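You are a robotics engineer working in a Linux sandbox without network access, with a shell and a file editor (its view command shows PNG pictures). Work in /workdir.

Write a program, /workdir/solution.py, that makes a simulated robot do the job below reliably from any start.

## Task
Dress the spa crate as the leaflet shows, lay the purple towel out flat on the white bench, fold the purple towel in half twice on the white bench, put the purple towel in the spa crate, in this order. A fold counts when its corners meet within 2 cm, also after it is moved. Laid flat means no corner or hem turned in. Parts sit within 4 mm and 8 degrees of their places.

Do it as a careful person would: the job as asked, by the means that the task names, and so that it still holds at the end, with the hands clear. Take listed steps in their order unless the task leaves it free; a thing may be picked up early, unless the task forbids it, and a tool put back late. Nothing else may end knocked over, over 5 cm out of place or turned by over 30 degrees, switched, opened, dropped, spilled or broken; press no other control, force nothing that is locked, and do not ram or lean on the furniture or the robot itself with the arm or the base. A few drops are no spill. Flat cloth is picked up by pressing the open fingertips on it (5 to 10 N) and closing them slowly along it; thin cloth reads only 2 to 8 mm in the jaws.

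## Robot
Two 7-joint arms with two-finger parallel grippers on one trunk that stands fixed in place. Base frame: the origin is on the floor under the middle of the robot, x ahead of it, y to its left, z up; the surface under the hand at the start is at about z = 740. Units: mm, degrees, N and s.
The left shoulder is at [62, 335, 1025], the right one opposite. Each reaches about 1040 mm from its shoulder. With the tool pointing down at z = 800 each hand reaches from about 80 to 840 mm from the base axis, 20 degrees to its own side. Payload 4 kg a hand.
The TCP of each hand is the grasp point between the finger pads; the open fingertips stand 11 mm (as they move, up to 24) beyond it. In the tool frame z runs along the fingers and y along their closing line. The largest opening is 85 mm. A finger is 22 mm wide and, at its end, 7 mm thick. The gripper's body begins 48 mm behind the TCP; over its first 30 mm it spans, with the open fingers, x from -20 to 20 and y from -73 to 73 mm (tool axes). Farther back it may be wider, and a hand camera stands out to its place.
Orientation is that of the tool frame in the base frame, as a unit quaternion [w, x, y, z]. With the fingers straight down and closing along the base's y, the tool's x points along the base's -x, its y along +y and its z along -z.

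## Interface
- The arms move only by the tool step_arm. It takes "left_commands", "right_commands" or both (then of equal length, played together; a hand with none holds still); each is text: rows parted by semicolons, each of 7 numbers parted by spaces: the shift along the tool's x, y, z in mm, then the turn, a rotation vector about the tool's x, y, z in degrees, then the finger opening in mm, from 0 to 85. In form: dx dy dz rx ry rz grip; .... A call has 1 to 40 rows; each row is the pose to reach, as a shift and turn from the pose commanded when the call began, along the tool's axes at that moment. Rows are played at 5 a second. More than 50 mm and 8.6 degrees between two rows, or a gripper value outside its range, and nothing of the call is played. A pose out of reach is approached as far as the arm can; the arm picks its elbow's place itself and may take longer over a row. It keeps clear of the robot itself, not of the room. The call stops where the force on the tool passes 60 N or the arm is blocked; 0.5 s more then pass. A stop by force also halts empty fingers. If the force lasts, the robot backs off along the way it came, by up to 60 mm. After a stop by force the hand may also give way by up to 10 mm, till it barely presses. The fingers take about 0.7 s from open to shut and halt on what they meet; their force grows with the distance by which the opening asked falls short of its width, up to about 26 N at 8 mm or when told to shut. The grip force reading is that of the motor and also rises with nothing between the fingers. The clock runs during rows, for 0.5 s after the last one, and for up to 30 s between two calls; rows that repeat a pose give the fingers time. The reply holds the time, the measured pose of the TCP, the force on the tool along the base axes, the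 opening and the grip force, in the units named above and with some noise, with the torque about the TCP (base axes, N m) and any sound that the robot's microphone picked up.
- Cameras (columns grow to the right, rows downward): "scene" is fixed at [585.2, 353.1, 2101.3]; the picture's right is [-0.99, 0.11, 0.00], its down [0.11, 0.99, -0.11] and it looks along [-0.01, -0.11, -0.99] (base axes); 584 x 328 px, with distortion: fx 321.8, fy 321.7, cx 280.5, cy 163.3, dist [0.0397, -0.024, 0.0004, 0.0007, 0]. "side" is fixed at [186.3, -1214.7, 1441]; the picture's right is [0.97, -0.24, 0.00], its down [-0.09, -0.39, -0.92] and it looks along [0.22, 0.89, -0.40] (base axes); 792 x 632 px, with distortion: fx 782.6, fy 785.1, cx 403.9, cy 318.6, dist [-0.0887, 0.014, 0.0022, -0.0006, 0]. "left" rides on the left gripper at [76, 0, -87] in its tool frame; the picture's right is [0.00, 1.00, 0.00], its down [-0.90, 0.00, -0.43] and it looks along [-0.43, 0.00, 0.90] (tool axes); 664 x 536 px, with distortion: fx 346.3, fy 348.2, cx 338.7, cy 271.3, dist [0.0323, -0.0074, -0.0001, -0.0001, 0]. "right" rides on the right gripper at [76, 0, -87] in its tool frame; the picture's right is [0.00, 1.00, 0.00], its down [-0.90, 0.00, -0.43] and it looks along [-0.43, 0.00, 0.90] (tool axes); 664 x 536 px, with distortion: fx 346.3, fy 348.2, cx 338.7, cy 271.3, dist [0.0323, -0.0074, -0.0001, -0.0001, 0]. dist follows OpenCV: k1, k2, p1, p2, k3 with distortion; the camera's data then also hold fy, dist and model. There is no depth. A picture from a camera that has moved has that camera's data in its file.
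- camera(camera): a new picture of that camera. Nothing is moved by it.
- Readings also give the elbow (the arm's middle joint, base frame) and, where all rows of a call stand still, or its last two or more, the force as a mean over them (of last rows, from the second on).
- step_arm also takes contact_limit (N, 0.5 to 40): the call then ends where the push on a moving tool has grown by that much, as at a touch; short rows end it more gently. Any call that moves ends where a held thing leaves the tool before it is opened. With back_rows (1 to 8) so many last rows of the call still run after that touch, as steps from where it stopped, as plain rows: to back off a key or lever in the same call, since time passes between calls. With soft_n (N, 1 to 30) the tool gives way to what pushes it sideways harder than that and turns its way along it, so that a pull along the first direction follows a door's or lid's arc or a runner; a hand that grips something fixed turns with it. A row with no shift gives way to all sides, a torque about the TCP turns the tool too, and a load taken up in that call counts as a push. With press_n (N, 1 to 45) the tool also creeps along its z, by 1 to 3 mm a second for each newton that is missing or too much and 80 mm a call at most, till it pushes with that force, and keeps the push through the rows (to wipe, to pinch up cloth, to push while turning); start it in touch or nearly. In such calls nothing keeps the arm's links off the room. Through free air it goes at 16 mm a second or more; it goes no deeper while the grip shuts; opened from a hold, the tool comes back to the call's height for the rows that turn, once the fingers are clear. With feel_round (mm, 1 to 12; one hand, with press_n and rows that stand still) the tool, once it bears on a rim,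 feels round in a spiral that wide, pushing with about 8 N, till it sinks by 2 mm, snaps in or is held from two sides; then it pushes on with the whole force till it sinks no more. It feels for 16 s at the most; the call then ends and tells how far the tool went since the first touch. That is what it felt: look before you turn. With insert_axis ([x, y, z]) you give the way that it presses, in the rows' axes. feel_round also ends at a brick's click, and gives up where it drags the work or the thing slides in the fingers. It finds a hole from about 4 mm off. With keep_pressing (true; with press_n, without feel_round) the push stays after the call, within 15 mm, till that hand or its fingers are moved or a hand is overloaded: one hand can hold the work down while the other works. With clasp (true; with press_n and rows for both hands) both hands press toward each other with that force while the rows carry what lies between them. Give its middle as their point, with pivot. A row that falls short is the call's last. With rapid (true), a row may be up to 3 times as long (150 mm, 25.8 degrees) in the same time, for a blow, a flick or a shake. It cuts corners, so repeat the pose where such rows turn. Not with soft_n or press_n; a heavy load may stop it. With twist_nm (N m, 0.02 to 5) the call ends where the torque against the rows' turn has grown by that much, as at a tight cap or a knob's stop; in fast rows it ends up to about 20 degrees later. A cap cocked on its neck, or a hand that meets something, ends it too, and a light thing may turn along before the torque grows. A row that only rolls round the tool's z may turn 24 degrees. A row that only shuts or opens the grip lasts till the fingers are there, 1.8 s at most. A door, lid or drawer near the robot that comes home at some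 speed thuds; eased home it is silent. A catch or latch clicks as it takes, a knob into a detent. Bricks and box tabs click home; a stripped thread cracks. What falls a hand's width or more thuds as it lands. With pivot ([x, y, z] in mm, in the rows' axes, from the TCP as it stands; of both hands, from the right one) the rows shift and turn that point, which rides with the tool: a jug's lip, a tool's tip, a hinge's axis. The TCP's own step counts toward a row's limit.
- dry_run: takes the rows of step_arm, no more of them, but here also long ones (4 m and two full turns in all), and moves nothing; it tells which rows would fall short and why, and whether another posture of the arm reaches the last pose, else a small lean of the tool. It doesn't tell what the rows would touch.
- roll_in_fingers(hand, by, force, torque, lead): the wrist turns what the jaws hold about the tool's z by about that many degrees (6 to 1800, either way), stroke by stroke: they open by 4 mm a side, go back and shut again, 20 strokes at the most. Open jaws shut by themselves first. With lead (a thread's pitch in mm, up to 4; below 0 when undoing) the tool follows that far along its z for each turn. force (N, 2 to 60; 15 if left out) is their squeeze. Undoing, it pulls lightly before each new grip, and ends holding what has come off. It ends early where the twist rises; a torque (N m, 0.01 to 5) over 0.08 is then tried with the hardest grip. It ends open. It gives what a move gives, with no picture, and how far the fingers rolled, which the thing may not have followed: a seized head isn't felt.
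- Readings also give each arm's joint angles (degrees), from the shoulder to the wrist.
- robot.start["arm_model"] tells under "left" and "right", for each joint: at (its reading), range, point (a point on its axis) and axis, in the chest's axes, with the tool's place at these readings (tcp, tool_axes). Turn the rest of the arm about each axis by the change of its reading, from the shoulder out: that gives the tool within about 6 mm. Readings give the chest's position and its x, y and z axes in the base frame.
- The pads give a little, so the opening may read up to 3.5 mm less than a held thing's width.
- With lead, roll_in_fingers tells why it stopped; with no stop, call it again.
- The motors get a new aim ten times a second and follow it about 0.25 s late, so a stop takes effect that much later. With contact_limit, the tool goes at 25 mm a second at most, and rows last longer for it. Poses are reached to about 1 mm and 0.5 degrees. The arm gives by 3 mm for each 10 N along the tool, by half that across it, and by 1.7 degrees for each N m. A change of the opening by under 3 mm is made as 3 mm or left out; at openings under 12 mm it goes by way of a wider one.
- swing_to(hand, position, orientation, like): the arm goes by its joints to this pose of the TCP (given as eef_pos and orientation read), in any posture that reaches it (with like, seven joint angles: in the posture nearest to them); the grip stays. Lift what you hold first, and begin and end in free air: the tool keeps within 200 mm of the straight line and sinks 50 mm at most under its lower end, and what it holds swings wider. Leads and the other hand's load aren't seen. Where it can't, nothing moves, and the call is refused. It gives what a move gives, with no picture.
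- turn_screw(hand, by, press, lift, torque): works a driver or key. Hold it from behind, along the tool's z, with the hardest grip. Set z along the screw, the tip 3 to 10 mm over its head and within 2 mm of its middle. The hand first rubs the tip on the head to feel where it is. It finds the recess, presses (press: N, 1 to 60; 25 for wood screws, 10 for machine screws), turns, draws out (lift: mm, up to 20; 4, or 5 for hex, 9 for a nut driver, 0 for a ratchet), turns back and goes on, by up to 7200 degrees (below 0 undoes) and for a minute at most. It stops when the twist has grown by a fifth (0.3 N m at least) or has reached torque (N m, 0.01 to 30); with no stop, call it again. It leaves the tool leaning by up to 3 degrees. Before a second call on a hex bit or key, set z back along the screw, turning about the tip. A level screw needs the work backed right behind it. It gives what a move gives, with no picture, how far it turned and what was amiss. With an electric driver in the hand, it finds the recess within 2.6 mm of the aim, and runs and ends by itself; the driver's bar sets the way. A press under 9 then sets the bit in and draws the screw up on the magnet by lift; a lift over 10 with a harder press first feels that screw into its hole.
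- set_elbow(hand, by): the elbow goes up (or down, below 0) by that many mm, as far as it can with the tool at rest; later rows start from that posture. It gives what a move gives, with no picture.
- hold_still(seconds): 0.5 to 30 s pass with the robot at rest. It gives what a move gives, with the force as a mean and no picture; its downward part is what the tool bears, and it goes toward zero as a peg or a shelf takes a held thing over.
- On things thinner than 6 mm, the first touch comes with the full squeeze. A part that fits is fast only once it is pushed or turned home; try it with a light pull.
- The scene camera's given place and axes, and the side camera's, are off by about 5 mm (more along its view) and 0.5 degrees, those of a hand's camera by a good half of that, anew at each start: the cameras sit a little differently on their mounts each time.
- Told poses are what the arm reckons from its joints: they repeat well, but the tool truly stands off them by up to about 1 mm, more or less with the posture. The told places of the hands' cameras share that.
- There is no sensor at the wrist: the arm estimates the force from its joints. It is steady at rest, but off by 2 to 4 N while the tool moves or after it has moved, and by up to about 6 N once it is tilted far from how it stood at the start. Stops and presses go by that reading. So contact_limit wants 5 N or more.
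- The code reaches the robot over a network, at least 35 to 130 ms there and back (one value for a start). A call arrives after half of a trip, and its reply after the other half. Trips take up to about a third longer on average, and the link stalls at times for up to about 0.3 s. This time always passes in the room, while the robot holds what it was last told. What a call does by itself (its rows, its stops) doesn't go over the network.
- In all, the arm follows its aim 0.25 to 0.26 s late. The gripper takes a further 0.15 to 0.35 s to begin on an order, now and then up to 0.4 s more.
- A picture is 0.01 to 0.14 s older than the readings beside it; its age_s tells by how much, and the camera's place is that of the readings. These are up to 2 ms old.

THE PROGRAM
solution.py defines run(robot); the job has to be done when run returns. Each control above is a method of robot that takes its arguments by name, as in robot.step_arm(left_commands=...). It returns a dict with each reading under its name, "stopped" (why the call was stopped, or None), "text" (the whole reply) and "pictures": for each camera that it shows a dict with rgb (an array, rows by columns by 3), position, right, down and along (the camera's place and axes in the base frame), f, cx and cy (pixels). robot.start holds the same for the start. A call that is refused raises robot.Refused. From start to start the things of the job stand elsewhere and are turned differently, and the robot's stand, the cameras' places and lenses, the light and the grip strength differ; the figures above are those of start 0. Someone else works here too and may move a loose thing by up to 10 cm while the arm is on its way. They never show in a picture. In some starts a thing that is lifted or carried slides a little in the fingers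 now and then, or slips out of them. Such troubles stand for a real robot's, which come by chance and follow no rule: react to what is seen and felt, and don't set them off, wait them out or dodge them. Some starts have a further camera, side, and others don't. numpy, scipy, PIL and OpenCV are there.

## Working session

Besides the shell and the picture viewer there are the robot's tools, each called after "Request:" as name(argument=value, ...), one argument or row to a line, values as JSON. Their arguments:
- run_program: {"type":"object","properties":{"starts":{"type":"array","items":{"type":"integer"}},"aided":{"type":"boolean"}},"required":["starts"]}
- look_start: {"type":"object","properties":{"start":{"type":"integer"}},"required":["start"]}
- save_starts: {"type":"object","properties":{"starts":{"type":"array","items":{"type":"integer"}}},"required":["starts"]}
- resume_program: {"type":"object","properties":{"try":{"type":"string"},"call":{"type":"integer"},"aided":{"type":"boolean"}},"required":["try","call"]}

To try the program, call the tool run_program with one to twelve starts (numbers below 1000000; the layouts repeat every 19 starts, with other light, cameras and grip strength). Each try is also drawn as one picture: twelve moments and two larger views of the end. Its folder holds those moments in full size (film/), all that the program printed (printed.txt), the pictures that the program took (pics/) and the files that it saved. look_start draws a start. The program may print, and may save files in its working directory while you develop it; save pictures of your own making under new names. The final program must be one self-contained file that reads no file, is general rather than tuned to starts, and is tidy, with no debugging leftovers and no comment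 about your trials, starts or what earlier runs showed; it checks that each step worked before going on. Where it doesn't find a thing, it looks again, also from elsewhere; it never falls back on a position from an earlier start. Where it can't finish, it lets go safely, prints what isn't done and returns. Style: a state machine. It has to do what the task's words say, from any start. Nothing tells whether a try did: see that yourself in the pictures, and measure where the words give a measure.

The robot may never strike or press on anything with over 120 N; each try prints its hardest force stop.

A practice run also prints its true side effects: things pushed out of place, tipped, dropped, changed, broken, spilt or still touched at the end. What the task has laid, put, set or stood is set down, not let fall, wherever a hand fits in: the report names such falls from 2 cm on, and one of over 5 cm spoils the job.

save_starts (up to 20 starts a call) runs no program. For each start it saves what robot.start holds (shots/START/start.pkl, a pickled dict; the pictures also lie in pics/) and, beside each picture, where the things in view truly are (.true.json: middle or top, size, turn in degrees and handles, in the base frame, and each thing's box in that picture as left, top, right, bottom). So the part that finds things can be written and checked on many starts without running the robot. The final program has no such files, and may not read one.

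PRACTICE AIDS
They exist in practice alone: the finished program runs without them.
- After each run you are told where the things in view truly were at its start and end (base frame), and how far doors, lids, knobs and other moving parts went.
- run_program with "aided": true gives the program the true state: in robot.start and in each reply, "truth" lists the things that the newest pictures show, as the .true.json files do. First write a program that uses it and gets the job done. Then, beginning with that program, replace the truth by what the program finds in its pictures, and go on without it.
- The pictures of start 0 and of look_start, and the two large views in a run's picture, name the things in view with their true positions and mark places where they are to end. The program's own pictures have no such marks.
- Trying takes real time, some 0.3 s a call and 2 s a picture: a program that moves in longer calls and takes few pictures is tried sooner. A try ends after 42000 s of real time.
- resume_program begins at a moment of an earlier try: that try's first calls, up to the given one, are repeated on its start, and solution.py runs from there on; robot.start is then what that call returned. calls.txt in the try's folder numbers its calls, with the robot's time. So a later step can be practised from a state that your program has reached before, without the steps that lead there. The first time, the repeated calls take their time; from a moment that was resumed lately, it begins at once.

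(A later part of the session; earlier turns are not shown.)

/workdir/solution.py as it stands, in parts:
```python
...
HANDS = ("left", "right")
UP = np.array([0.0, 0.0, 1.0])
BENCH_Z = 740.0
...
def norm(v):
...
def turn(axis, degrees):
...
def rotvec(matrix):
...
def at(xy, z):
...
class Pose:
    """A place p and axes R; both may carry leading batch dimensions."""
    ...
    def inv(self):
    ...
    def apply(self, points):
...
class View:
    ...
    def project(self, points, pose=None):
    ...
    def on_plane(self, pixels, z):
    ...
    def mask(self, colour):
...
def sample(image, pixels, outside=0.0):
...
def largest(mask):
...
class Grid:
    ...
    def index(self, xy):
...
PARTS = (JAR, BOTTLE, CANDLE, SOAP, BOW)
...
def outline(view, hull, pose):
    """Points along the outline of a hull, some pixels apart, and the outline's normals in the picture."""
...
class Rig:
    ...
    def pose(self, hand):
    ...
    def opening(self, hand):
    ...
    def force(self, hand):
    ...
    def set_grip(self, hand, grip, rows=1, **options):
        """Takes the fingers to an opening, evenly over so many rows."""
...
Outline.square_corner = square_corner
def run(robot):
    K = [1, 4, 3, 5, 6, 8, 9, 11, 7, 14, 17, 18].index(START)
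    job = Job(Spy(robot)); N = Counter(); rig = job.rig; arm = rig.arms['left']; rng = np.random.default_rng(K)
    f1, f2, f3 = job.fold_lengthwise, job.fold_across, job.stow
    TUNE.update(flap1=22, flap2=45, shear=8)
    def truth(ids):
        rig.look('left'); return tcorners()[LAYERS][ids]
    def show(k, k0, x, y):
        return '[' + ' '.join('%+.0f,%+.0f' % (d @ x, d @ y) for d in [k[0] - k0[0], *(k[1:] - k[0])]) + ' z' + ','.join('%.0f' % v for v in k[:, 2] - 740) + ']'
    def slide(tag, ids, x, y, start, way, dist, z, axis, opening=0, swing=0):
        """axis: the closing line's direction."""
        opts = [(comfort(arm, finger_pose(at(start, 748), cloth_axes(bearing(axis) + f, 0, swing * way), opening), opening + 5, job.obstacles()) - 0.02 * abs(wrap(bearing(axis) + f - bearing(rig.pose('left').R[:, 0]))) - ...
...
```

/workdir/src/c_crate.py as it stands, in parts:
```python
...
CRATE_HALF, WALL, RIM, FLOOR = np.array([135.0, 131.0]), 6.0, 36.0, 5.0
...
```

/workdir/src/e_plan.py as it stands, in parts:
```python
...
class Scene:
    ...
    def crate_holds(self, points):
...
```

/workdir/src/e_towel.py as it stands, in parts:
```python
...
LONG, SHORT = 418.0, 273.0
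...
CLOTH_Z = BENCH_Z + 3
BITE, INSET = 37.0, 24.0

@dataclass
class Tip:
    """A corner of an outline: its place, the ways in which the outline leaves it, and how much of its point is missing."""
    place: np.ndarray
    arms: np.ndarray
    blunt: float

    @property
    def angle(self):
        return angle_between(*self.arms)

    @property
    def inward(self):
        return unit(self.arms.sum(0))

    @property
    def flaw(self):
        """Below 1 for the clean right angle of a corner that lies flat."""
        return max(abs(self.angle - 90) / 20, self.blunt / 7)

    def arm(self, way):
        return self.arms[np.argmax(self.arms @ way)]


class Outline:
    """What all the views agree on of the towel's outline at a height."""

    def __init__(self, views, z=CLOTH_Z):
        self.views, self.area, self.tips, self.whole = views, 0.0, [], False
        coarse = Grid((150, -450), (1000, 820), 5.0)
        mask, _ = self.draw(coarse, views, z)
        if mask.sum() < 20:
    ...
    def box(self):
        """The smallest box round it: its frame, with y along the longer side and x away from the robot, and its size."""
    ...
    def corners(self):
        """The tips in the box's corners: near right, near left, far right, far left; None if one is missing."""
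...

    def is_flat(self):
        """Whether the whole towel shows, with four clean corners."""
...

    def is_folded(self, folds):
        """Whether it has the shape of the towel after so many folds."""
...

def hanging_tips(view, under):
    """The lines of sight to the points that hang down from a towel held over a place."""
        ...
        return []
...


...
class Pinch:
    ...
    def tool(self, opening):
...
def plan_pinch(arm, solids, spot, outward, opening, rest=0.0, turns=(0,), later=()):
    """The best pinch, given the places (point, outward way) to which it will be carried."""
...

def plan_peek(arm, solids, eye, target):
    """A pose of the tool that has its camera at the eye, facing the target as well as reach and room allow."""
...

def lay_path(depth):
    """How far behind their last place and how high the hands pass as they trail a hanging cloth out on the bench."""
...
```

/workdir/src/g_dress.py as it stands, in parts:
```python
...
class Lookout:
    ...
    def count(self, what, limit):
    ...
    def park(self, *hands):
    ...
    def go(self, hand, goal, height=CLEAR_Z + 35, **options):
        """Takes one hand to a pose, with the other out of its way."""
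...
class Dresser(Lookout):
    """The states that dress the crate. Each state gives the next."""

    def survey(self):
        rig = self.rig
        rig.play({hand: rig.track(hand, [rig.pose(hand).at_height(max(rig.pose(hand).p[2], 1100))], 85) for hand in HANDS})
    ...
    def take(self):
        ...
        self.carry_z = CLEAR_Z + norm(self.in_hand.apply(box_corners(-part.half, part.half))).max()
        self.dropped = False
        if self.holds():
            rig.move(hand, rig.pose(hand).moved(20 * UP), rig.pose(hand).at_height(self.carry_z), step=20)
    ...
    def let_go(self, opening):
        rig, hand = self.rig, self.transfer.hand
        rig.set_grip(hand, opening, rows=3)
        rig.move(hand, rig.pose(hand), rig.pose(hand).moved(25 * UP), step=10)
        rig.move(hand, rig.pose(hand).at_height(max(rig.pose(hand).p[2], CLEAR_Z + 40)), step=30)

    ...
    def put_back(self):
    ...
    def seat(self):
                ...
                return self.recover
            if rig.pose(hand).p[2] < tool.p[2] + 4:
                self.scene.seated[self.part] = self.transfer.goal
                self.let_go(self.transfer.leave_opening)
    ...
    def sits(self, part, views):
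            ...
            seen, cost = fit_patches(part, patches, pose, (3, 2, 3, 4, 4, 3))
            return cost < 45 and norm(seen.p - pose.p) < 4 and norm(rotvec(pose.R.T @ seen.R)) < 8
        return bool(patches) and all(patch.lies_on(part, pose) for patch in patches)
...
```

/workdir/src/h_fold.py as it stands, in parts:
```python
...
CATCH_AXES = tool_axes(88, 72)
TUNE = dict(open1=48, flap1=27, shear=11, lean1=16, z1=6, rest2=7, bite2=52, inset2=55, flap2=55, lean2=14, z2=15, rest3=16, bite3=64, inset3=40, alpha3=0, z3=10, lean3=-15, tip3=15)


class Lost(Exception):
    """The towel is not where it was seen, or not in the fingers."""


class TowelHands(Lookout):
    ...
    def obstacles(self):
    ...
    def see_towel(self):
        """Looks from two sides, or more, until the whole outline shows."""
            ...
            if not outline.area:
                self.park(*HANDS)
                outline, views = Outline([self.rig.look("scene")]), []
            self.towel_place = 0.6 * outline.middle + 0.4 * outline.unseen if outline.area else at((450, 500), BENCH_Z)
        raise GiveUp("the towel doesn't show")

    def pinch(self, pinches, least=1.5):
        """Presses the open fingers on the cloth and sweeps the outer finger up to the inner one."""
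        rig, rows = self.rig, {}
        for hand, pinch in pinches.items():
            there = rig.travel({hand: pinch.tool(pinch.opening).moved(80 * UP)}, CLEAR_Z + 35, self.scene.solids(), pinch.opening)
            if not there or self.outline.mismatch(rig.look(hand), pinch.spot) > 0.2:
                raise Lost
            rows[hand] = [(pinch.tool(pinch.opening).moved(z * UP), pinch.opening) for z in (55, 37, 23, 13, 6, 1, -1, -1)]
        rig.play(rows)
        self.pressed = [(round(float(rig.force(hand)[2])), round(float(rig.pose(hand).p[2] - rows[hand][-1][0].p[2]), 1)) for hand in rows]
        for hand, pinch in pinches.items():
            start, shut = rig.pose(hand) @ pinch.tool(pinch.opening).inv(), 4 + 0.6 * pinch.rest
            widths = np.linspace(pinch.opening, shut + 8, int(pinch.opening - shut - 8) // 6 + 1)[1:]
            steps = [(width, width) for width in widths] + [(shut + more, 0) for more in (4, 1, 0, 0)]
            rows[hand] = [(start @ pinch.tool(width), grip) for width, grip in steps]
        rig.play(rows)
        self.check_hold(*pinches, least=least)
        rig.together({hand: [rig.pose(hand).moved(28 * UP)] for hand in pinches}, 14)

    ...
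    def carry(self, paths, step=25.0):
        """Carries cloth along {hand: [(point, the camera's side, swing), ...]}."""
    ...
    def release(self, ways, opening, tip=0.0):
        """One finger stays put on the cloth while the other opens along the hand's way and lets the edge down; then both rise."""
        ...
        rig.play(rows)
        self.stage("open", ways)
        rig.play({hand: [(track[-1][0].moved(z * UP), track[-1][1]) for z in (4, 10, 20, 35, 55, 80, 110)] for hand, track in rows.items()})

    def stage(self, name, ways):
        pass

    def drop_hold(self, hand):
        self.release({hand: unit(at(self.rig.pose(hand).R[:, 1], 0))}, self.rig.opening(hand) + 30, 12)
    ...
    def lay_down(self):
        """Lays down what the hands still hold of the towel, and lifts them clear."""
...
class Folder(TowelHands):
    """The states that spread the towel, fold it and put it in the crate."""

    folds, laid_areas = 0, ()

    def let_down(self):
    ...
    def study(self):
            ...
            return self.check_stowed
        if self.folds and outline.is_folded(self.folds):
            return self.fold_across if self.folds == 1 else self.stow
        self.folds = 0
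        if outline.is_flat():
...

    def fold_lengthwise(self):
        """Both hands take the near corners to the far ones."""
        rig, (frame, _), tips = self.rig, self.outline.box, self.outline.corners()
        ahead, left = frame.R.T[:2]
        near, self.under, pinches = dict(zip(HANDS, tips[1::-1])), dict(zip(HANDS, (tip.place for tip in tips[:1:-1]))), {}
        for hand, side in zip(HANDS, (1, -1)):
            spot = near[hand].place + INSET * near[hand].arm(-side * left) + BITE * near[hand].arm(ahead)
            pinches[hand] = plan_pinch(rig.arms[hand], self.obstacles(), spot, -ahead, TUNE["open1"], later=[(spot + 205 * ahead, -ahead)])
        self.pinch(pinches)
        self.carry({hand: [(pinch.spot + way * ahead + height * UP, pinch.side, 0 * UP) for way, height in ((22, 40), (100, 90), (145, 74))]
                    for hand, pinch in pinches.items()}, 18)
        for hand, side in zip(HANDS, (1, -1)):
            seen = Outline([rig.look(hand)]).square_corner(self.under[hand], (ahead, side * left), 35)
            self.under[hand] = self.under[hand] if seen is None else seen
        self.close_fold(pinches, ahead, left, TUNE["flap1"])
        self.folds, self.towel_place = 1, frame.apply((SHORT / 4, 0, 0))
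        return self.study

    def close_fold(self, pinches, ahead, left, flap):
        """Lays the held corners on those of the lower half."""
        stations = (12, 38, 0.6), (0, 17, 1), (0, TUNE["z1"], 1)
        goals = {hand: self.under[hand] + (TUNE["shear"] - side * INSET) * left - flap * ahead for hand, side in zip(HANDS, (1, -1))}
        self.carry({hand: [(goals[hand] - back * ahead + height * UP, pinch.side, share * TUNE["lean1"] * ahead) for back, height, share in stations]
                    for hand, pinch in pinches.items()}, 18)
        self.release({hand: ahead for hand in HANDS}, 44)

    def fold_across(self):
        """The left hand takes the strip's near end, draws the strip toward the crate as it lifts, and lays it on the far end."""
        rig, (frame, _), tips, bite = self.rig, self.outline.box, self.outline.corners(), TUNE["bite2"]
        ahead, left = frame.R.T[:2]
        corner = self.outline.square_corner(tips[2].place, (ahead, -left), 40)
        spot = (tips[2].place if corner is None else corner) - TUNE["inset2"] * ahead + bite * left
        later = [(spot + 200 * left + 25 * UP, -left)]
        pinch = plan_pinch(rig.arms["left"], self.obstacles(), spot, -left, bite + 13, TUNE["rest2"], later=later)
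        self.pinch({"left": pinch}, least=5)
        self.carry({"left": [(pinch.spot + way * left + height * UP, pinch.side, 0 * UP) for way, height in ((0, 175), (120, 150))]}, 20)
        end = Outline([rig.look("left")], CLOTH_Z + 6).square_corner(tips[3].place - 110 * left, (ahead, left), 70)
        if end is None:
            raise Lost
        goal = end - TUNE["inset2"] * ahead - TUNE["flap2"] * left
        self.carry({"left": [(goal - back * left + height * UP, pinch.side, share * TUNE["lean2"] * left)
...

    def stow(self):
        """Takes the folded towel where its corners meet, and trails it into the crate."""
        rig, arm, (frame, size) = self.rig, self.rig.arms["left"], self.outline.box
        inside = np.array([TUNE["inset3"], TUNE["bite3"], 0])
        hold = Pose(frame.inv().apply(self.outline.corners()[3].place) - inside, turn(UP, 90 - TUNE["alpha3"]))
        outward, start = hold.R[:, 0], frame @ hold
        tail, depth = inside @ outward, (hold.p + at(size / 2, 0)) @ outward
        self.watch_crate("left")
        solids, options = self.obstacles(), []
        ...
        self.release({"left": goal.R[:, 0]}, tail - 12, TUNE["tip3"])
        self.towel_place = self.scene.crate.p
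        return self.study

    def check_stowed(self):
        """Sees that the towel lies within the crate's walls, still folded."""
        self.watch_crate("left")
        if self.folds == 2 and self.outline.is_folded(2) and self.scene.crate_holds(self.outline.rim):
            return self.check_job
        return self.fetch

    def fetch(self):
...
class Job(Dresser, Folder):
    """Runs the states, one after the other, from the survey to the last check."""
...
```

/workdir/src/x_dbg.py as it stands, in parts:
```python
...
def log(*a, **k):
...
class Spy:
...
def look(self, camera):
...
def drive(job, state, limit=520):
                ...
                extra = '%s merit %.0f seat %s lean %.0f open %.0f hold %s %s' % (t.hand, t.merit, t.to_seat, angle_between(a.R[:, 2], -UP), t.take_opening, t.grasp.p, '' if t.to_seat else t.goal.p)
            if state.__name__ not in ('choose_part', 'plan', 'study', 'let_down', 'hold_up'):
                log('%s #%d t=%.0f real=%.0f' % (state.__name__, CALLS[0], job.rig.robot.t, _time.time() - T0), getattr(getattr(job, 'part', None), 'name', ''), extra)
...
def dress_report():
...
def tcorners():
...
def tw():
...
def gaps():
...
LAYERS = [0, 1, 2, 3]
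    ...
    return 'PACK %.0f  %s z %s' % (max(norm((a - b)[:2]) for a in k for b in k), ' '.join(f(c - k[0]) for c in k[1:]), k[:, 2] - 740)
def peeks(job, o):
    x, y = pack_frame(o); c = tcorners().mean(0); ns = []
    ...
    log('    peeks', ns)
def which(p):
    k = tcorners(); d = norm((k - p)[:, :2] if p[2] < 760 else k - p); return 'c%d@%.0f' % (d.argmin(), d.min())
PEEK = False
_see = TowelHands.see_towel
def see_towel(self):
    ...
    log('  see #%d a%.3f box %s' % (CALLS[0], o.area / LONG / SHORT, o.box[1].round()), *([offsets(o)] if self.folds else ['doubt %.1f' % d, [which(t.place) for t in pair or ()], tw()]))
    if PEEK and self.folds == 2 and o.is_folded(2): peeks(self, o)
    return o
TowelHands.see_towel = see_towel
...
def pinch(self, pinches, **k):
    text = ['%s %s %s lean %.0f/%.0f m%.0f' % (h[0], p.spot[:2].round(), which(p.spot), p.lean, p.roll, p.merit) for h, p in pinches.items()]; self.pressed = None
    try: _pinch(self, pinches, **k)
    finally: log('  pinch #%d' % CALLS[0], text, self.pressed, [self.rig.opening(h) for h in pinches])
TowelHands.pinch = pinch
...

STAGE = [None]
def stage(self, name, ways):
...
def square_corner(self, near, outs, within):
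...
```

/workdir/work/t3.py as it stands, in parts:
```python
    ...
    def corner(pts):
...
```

```bash
cd /workdir && cp -r src work/src026 && cp exp.py work/exp026.py && python3 - <<'E'
import re
def edit(p, *pairs):
    s=open(p).read()
    for a,b in pairs:
        if isinstance(a,tuple):
            i=s.index(a[0]); j=s.index(a[1],i) if a[1] else len(s); s=s[:i]+b+s[j:]
        else:
            assert s.count(a)==1,(p,a,s.count(a)); s=s.replace(a,b)
    open(p,'w').write(s)
edit('src/g_dress.py',
('''            if rig.pose(hand).p[2] < tool.p[2] + 4:
                self.scene.seated''','''            short = rig.pose(hand).p[2] - tool.p[2]
            if bow and short < 6.5 and "snap" not in rig.reading["text"]:
                rig.shift(hand, -12 * UP, step=2.5, contact_limit=35)
            if short < 4 or bow and "snap" in rig.reading["text"]:
                self.scene.seated'''),
('''            return cost < 45 and norm(seen.p - pose.p) < 4 and norm(rotvec(pose.R.T @ seen.R)) < 8''',
 '''            miss = pose.inv() @ seen
            return cost < 60 and norm(miss.p / (6, 8, 9)) < 1 and norm(rotvec(miss.R)) < 14'''),
('''        self.dropped = False
''','''        self.dropped, self.loaded = False, True
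'''),
('''        rig.set_grip(hand, opening, rows=3)
''','''        rig.set_grip(hand, opening, rows=3)
        self.loaded = False
'''),
('''    """The states that dress the crate. Each state gives the next."""
''','''    """The states that dress the crate. Each state gives the next."""

    loaded = False
'''))
edit('src/e_towel.py',
(('def plan_peek','def lay_path'),''),
('''    def is_flat(self):''','''    def corner(self, ways):
        """The corner that lies in those ways (-1 or 1 each) along the box's x and y."""
        tip, outs = self.corners()[(ways[0] > 0) * 2 + (ways[1] > 0)], self.box[0].R.T[:2] * np.array(ways)[:, None]
        square = self.square_corner(tip.place, outs, 40)
        return tip.place if square is None else square

    def is_flat(self):'''),
('''def hanging_tips''','''def layer_corners(view, near, outs, top_z, low_z):
    """From above a corner of folded cloth: where the top layer ends, and where all layers do; or None.

    The top layer is the even area within the first sharp step in brightness."""
    steps = np.arange(-85.0, 55)
    pixels = view.project(at(near, top_z) + steps[:, None, None] * outs[0] + steps[:, None] * outs[1])
    light = sample(np.log(view.rgb.sum(-1) + 12.0), pixels)
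    cloth = largest(ndimage.binary_opening(sample(view.mask("purple") & ~view.hidden, pixels) > 0.5))
    if cloth.sum() < 1500:
        return None
    slope = np.hypot(ndimage.gaussian_filter(light, (1, 1.6), (1, 0)), ndimage.gaussian_filter(light, (1.6, 1), (0, 1)))
    even = ndimage.binary_opening(cloth & (slope < max(0.03, 4 * np.median(slope[cloth]))), np.ones((5, 5)))
    top, every = np.argwhere(largest(even)), np.argwhere(cloth)
    if len(top) < 1000:
        return None
    tip = np.percentile(top[top.sum(1) > top.sum(1).max() - 9], 90, axis=0) + 2
    outer = np.array([every[every[:, 1 - k] > tip[1 - k] - 25, k].max() for k in (0, 1)])
    if outer.max() > len(steps) - 3:
        return None
    tip, outer = (at(near, top_z) + (place + steps[0]) @ outs for place in (tip, outer))
    return at(tip, BENCH_Z), at(view.on_plane(view.project(outer), low_z), BENCH_Z)


def hanging_tips'''),
('''def lay_path(depth):''','''@dataclass
class Ply:
    """The upper half of a fold, as it is lifted by its corner and laid down again.

    Heights are over the bench: of the half under it, of the fingertips as they pinch and as they let go.
    `hold` and `lands` say how far from the fingertips the corner lies before and after, across and along its hem."""
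    base: float
    pinch: float
    lay: float
    rest: float
    hold: tuple
    lands: tuple
    reads: tuple


PLIES = {1: Ply(6, 8, 6, 0, (BITE, INSET), (29, 21), (1.5, 5.6)), 2: Ply(12, 14, 15, 3, (52, 45), (41, 39), (5.6, 9.5))}


@dataclass
class Meeting:
    """Corners that are to meet: the ways out of them, across and along the upper hem; the lower corner; the upper one's aim from it."""
    outs: np.ndarray
    under: np.ndarray
    aim: tuple = (0, 0)
    top: np.ndarray = None
    miss: np.ndarray = None
    tries: int = 0
    higher: float = 0.0


def lay_path(depth):'''))
edit('src/h_fold.py',
(('TUNE = dict','\n\n\nclass Lost'),'TUNE = dict(rest3=16, bite3=64, inset3=40, z3=10, lean3=-15, tip3=15)'),
('''        self.stage("open", ways)
''',''),
('''    def stage(self, name, ways):
        pass

''',''),
('''        self.pressed = [(round(float(rig.force(hand)[2])), round(float(rig.pose(hand).p[2] - rows[hand][-1][0].p[2]), 1)) for hand in rows]
''',''),
('''    folds, laid_areas = 0, ()
''','''    folds, laid_areas, meetings = 0, (), ()
'''),
('''        if self.folds and outline.is_folded(self.folds):
            return self.fold_across if self.folds == 1 else self.stow
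''','''        if self.folds and outline.is_folded(self.folds) and not self.meetings:
            return self.fold_across if self.folds == 1 else self.stow
'''),
(('    def fold_lengthwise(self):','    def stow(self):'),'''    def fold_lengthwise(self):
        """Both hands take the near corners to the far ones. The upper half goes a little to the left, as the next fold shifts it back."""
        rig, (frame, _), tips = self.rig, self.outline.box, self.outline.corners()
        ahead, left = frame.R.T[:2]
        meetings, pinches, paths = {}, {}, {}
        for hand, side, near, far, shift in zip(HANDS, (1, -1), tips[1::-1], tips[:1:-1], (5, -11)):
            meetings[hand] = Meeting(np.array([ahead, side * left]), far.place, (-1, shift))
            spot = near.place + INSET * near.arm(-side * left) + BITE * near.arm(ahead)
            pinches[hand] = plan_pinch(rig.arms[hand], self.obstacles(), spot, -ahead, BITE + 11, later=[(spot + 205 * ahead, -ahead)])
        self.pinch(pinches)
        self.carry({hand: [(pinch.spot + way * ahead + height * UP, pinch.side, 0 * UP) for way, height in ((22, 40), (100, 90), (145, 74))]
                    for hand, pinch in pinches.items()}, 18)
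        for hand, side, flap in zip(HANDS, (1, -1), (29, 42)):
            self.see_under(hand, meetings[hand], CLOTH_Z, 35)
            goal = meetings[hand].under + (8 - side * INSET) * left - flap * ahead
            paths[hand] = [(goal - back * ahead + height * UP, pinches[hand].side, lean * ahead)
                           for back, height, lean in ((12, 38, 10), (0, 17, 16), (0, 6, 16))]
        self.carry(paths, 18)
        self.release({hand: ahead for hand in HANDS}, 44)
        self.folds, self.meetings, self.towel_place = 1, [meetings["right"], meetings["left"]], frame.apply((SHORT / 4, 0, 0))
        return self.measure_fold

    def see_under(self, hand, meeting, z, within):
        """Sees where the lower corner lies while the upper one is held up; tells whether it showed."""
        seen = Outline([self.rig.look(hand)], z).square_corner(meeting.under, meeting.outs, within)
        meeting.under = meeting.under if seen is None else seen
        return seen is not None

    def see_layers(self, meeting, floor=0):
        """Looks down on corners that meet and notes the top one; gives how far the others stand out from under it, or None."""
        top_z = BENCH_Z + floor + 11 * self.folds
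        view = self.view("left", at(meeting.under, top_z), 250, 0)
        seen = layer_corners(view, meeting.under, meeting.outs, top_z, top_z - 6 * self.folds)
        if seen is None:
            return None
        self.outline, meeting.top = Outline([view], top_z - 3), seen[0]
        return meeting.outs @ (seen[1] - seen[0])

    def measure_fold(self):
        """Measures how well the corners of the last fold meet."""
        if not self.meetings:
            return self.study
        meeting = self.meetings[0]
        proud = self.see_layers(meeting)
        if proud is None:
            return self.start_over
        off = meeting.outs @ (meeting.top - meeting.under)
        if self.folds == 1:
            off = np.where(proud > 3, -proud, off)
            meeting.under = meeting.top - off @ meeting.outs
        else:
            off += np.clip(proud / 2, 0, (5, 3))
        meeting.miss = off - meeting.aim
        if norm(meeting.miss / (6, 8)) > 1 + 0.15 * meeting.tries:
            return self.lay_again if meeting.tries < 4 else self.start_over
        if self.folds == 2 and norm(proud) > 17:
            return self.start_over
        del self.meetings[0]
        return self.measure_fold

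    def lay_again(self):
        """Pinches the upper half alone, by its corner, and lays that on the lower corner."""
        rig, meeting, ply = self.rig, self.meetings[0], PLIES[self.folds]
        meeting.tries += 1
        out, goal = meeting.outs[0], meeting.top
        spot = meeting.top - np.array(ply.hold) @ meeting.outs + (ply.pinch + meeting.higher) * UP
        pinch = plan_pinch(rig.arms["left"], self.obstacles(), spot, out, ply.hold[0] + 11, ply.rest)
        self.pinch({"left": pinch}, least=0)
        reads = rig.opening("left")
        if ply.reads[0] < reads < ply.reads[1]:
            before = meeting.under
            self.carry({"left": [(spot - 12 * self.folds * out + 38 * UP, pinch.side, 0 * UP)]}, 18)
            self.see_under("left", meeting, BENCH_Z + ply.base - 2, 20)
            goal = meeting.top - meeting.miss @ meeting.outs + meeting.under - before
        else:
            meeting.higher += 1.5 if reads > ply.reads[0] else -1.5
        if reads > 1.5:
            goal = goal - np.array(ply.lands) @ meeting.outs + ply.lay * UP
            self.carry({"left": [(goal - back * out + height * UP, pinch.side, lean * out)
                                 for back, height, lean in ((8, 28, 7), (0, 11, 12), (0, 0, 12))]}, 18)
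        self.release({"left": out}, ply.hold[0] + 9)
        return self.measure_fold

    def start_over(self):
        self.count("folding the towel", 8)
        self.folds = 0
        self.see_towel()
        return self.hang

    def fold_across(self):
        """The left hand takes the strip's near end, draws the strip toward the crate as it lifts, and lays it on the far end."""
        arm, (ahead, left) = self.rig.arms["left"], self.outline.box[0].R.T[:2]
        meeting = Meeting(np.array([left, ahead]), self.outline.corner((1, 1)) - 110 * left, (-2, 0))
        spot = self.outline.corner((1, -1)) - 55 * ahead + 52 * left
        pinch = plan_pinch(arm, self.obstacles(), spot, -left, 65, 7, later=[(spot + 200 * left + 25 * UP, -left)])
        self.pinch({"left": pinch}, least=5)
        self.carry({"left": [(spot + way * left + height * UP, pinch.side, 0 * UP) for way, height in ((0, 175), (120, 150))]}, 20)
        if not self.see_under("left", meeting, CLOTH_Z + 6, 70):
            raise Lost
        meeting.under = meeting.under - 6 * left
        goal = meeting.under - 52 * ahead - 53 * left
        self.carry({"left": [(goal - back * left + height * UP, pinch.side, lean * left)
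                             for back, height, lean in ((100, 125, 0), (20, 60, 8), (0, 29, 14), (0, 15, 14))]}, 15)
        self.release({"left": left}, 65)
        self.folds, self.meetings, self.towel_place = 2, [meeting], goal - 60 * left
        return self.measure_fold

'''),
('''        inside = np.array([TUNE["inset3"], TUNE["bite3"], 0])
        hold = Pose(frame.inv().apply(self.outline.corners()[3].place) - inside, turn(UP, 90 - TUNE["alpha3"]))
        outward, start = hold.R[:, 0], frame @ hold
        tail, depth = inside @ outward, (hold.p + at(size / 2, 0)) @ outward
''','''        tail, inset = TUNE["bite3"], TUNE["inset3"]
        hold = Pose(frame.inv().apply(self.outline.corner((1, 1))) - (inset, tail, 0), turn(UP, 90))
        start, depth = frame @ hold, hold.p[1] + size[1] / 2
'''),
('''        self.towel_place = self.scene.crate.p
        return self.study
''','''        self.towel_place = self.scene.crate.p
        self.stowed = Meeting(goal.R.T[:2] * [[1], [-1]], goal.apply((tail - 8, -inset, 0)))
        return self.study
'''),
('''        if self.folds == 2 and self.outline.is_folded(2) and self.scene.crate_holds(self.outline.rim):
            return self.check_job
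        return self.fetch
''','''        outline = self.outline
        if self.stowed and self.folds == 2 and outline.is_folded(2) and self.scene.crate_holds(outline.rim):
            proud = self.see_layers(self.stowed, FLOOR)
            if proud is not None and norm(proud) < 18:
                return self.check_job
        self.outline, self.stowed = outline, None
        return self.fetch
'''),
('''folds, laid_areas, meetings = 0, (), ()''','''folds, laid_areas, meetings, stowed = 0, (), (), None'''),
('''        self.park(*HANDS)
        return None
''','''        self.park(*HANDS)
        return None

    def let_all_go(self):
        """Sets down whatever the hands hold, and takes them away."""
        if self.loaded:
            self.put_back()
        else:
            self.lay_down()
        self.park(*HANDS)

    def undone(self):
        steps = ["placing the " + part.name for part in PARTS if part not in self.scene.seated]
        return steps + ["laying the towel flat and folding it", "the second fold"][self.folds:] + ["putting the towel in the crate"] * (not self.stowed)

    def run(self):
        state = self.survey
        while state:
            try:
                state = state()
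            except Lost:
                state = self.let_down
'''))
open('src/y_run.py','w').write('''

def run(robot):
    job = Job(robot)
    try:
        job.run()
        print("Done: the crate is dressed and the folded towel lies in it.")
    except (GiveUp, robot.Refused) as reason:
        print("Stopped: %s. Not done: %s." % (reason, "; ".join(job.undone()) or "the last check"))
        job.let_all_go()
''')
s=open('src/x_dbg.py').read()
s=s[:s.index('STAGE = [None]')]
s=s.replace("; self.pressed = None","").replace("text, self.pressed, [","text, [")
s=s[:s.index('def peeks')]+s[s.index('def which'):]
s=s.replace("    if PEEK and self.folds == 2 and o.is_folded(2): peeks(self, o)\n","").replace("PEEK = False\n","")
s=s.replace("('choose_part', 'plan', 'study', 'let_down', 'hold_up')","('choose_part', 'plan', 'study', 'let_down', 'hold_up', 'measure_fold')")
s+='''
def near_ids(job, m):
    k = tcorners()[LAYERS]
    return k if job.folds == 2 else k[[0, 1]] if norm(k[0] - m.under) < norm(k[3] - m.under) else k[[3, 2]]
def f2(v): return '%+.0f,%+.0f' % tuple(v)
_layers = Folder.see_layers
def see_layers(self, m, floor=0):
    r = _layers(self, m, floor); k = near_ids(self, m); low = (k[:self.folds] @ m.outs.T).max(0)
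    log('    layers #%d f%d try%d' % (CALLS[0], self.folds, m.tries), 'TRUE', *[f2(m.outs @ (c - k[0])) for c in k[1:]], 'max %.0f' % max(norm((a - b)[:2]) for a in k for b in k), 'z', (k[:, 2] - 740).astype(int), 'undererr', f2(m.outs @ m.under - low),
        *(['NONE'] if r is None else ['toperr', f2(m.outs @ (m.top - k[-1])), 'proud', f2(r), 'true', f2((k @ m.outs.T).max(0) - m.outs @ k[-1])]))
    return r
Folder.see_layers = see_layers
_under = Folder.see_under
def see_under(self, hand, m, z, within):
    r = _under(self, hand, m, z, within); k = tcorners(); k = k[(k[:, 2] < 762) & (norm((k - m.under)[:, :2]) < 60)]
    log('    under #%d' % CALLS[0], hand[0], r, *[f2(m.outs @ (m.under - c)) for c in k]); return r
Folder.see_under = see_under
'''
open('src/x_dbg.py','w').write(s)
E
cat > exp.py <<'E'
def run(robot):
    job = Job(Spy(robot))
    drive(job, job.survey, 1150); dress_report(); log('END t=%.0f' % job.rig.robot.t, tw(), gaps())
E
cat build.sh; ./build.sh src/x_dbg.py exp.py && python3 -c "import solution" && rm -f log.txt; python3 -m pyflakes solution.py | head; grep -n "def crate_holds" -A8 src/e_plan.py; grep -n "^FLOOR\|FLOOR" src/c_crate.py | head -3
```

```text
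#!/bin/bash
# build.sh file... : solution.py = library + given files
cat src/[a-w]_*.py "$@" > solution.py && python3 -m pyflakes solution.py 2>/dev/null; python3 -c "import ast;ast.parse(open('solution.py').read())"
54:    def crate_holds(self, points):
55-        return (np.abs(self.crate.inv().apply(points)[..., :2]) < CRATE_HALF).all()
56-
57-    def things(self, without=None):
58-        """The solids on the bench."""
59-        solids = [self.towel] if self.towel else []
60-        if self.leaflet:
61-            solids.append(Solid(self.leaflet @ Pose(on_leaflet([(0, 150)])[0], turn((1, 0, 0), 57.5)), (220, 160, 10)))
62-        if self.board:
6:CRATE_HALF, WALL, RIM, FLOOR = np.array([135.0, 131.0]), 6.0, 36.0, 5.0
7:INSERT_EDGE, INSERT_TOP, POCKET_X, POCKET_FLOOR = -68.0, 27.0, -99.0, 8.0
python3.13: No module named pyflakes
```

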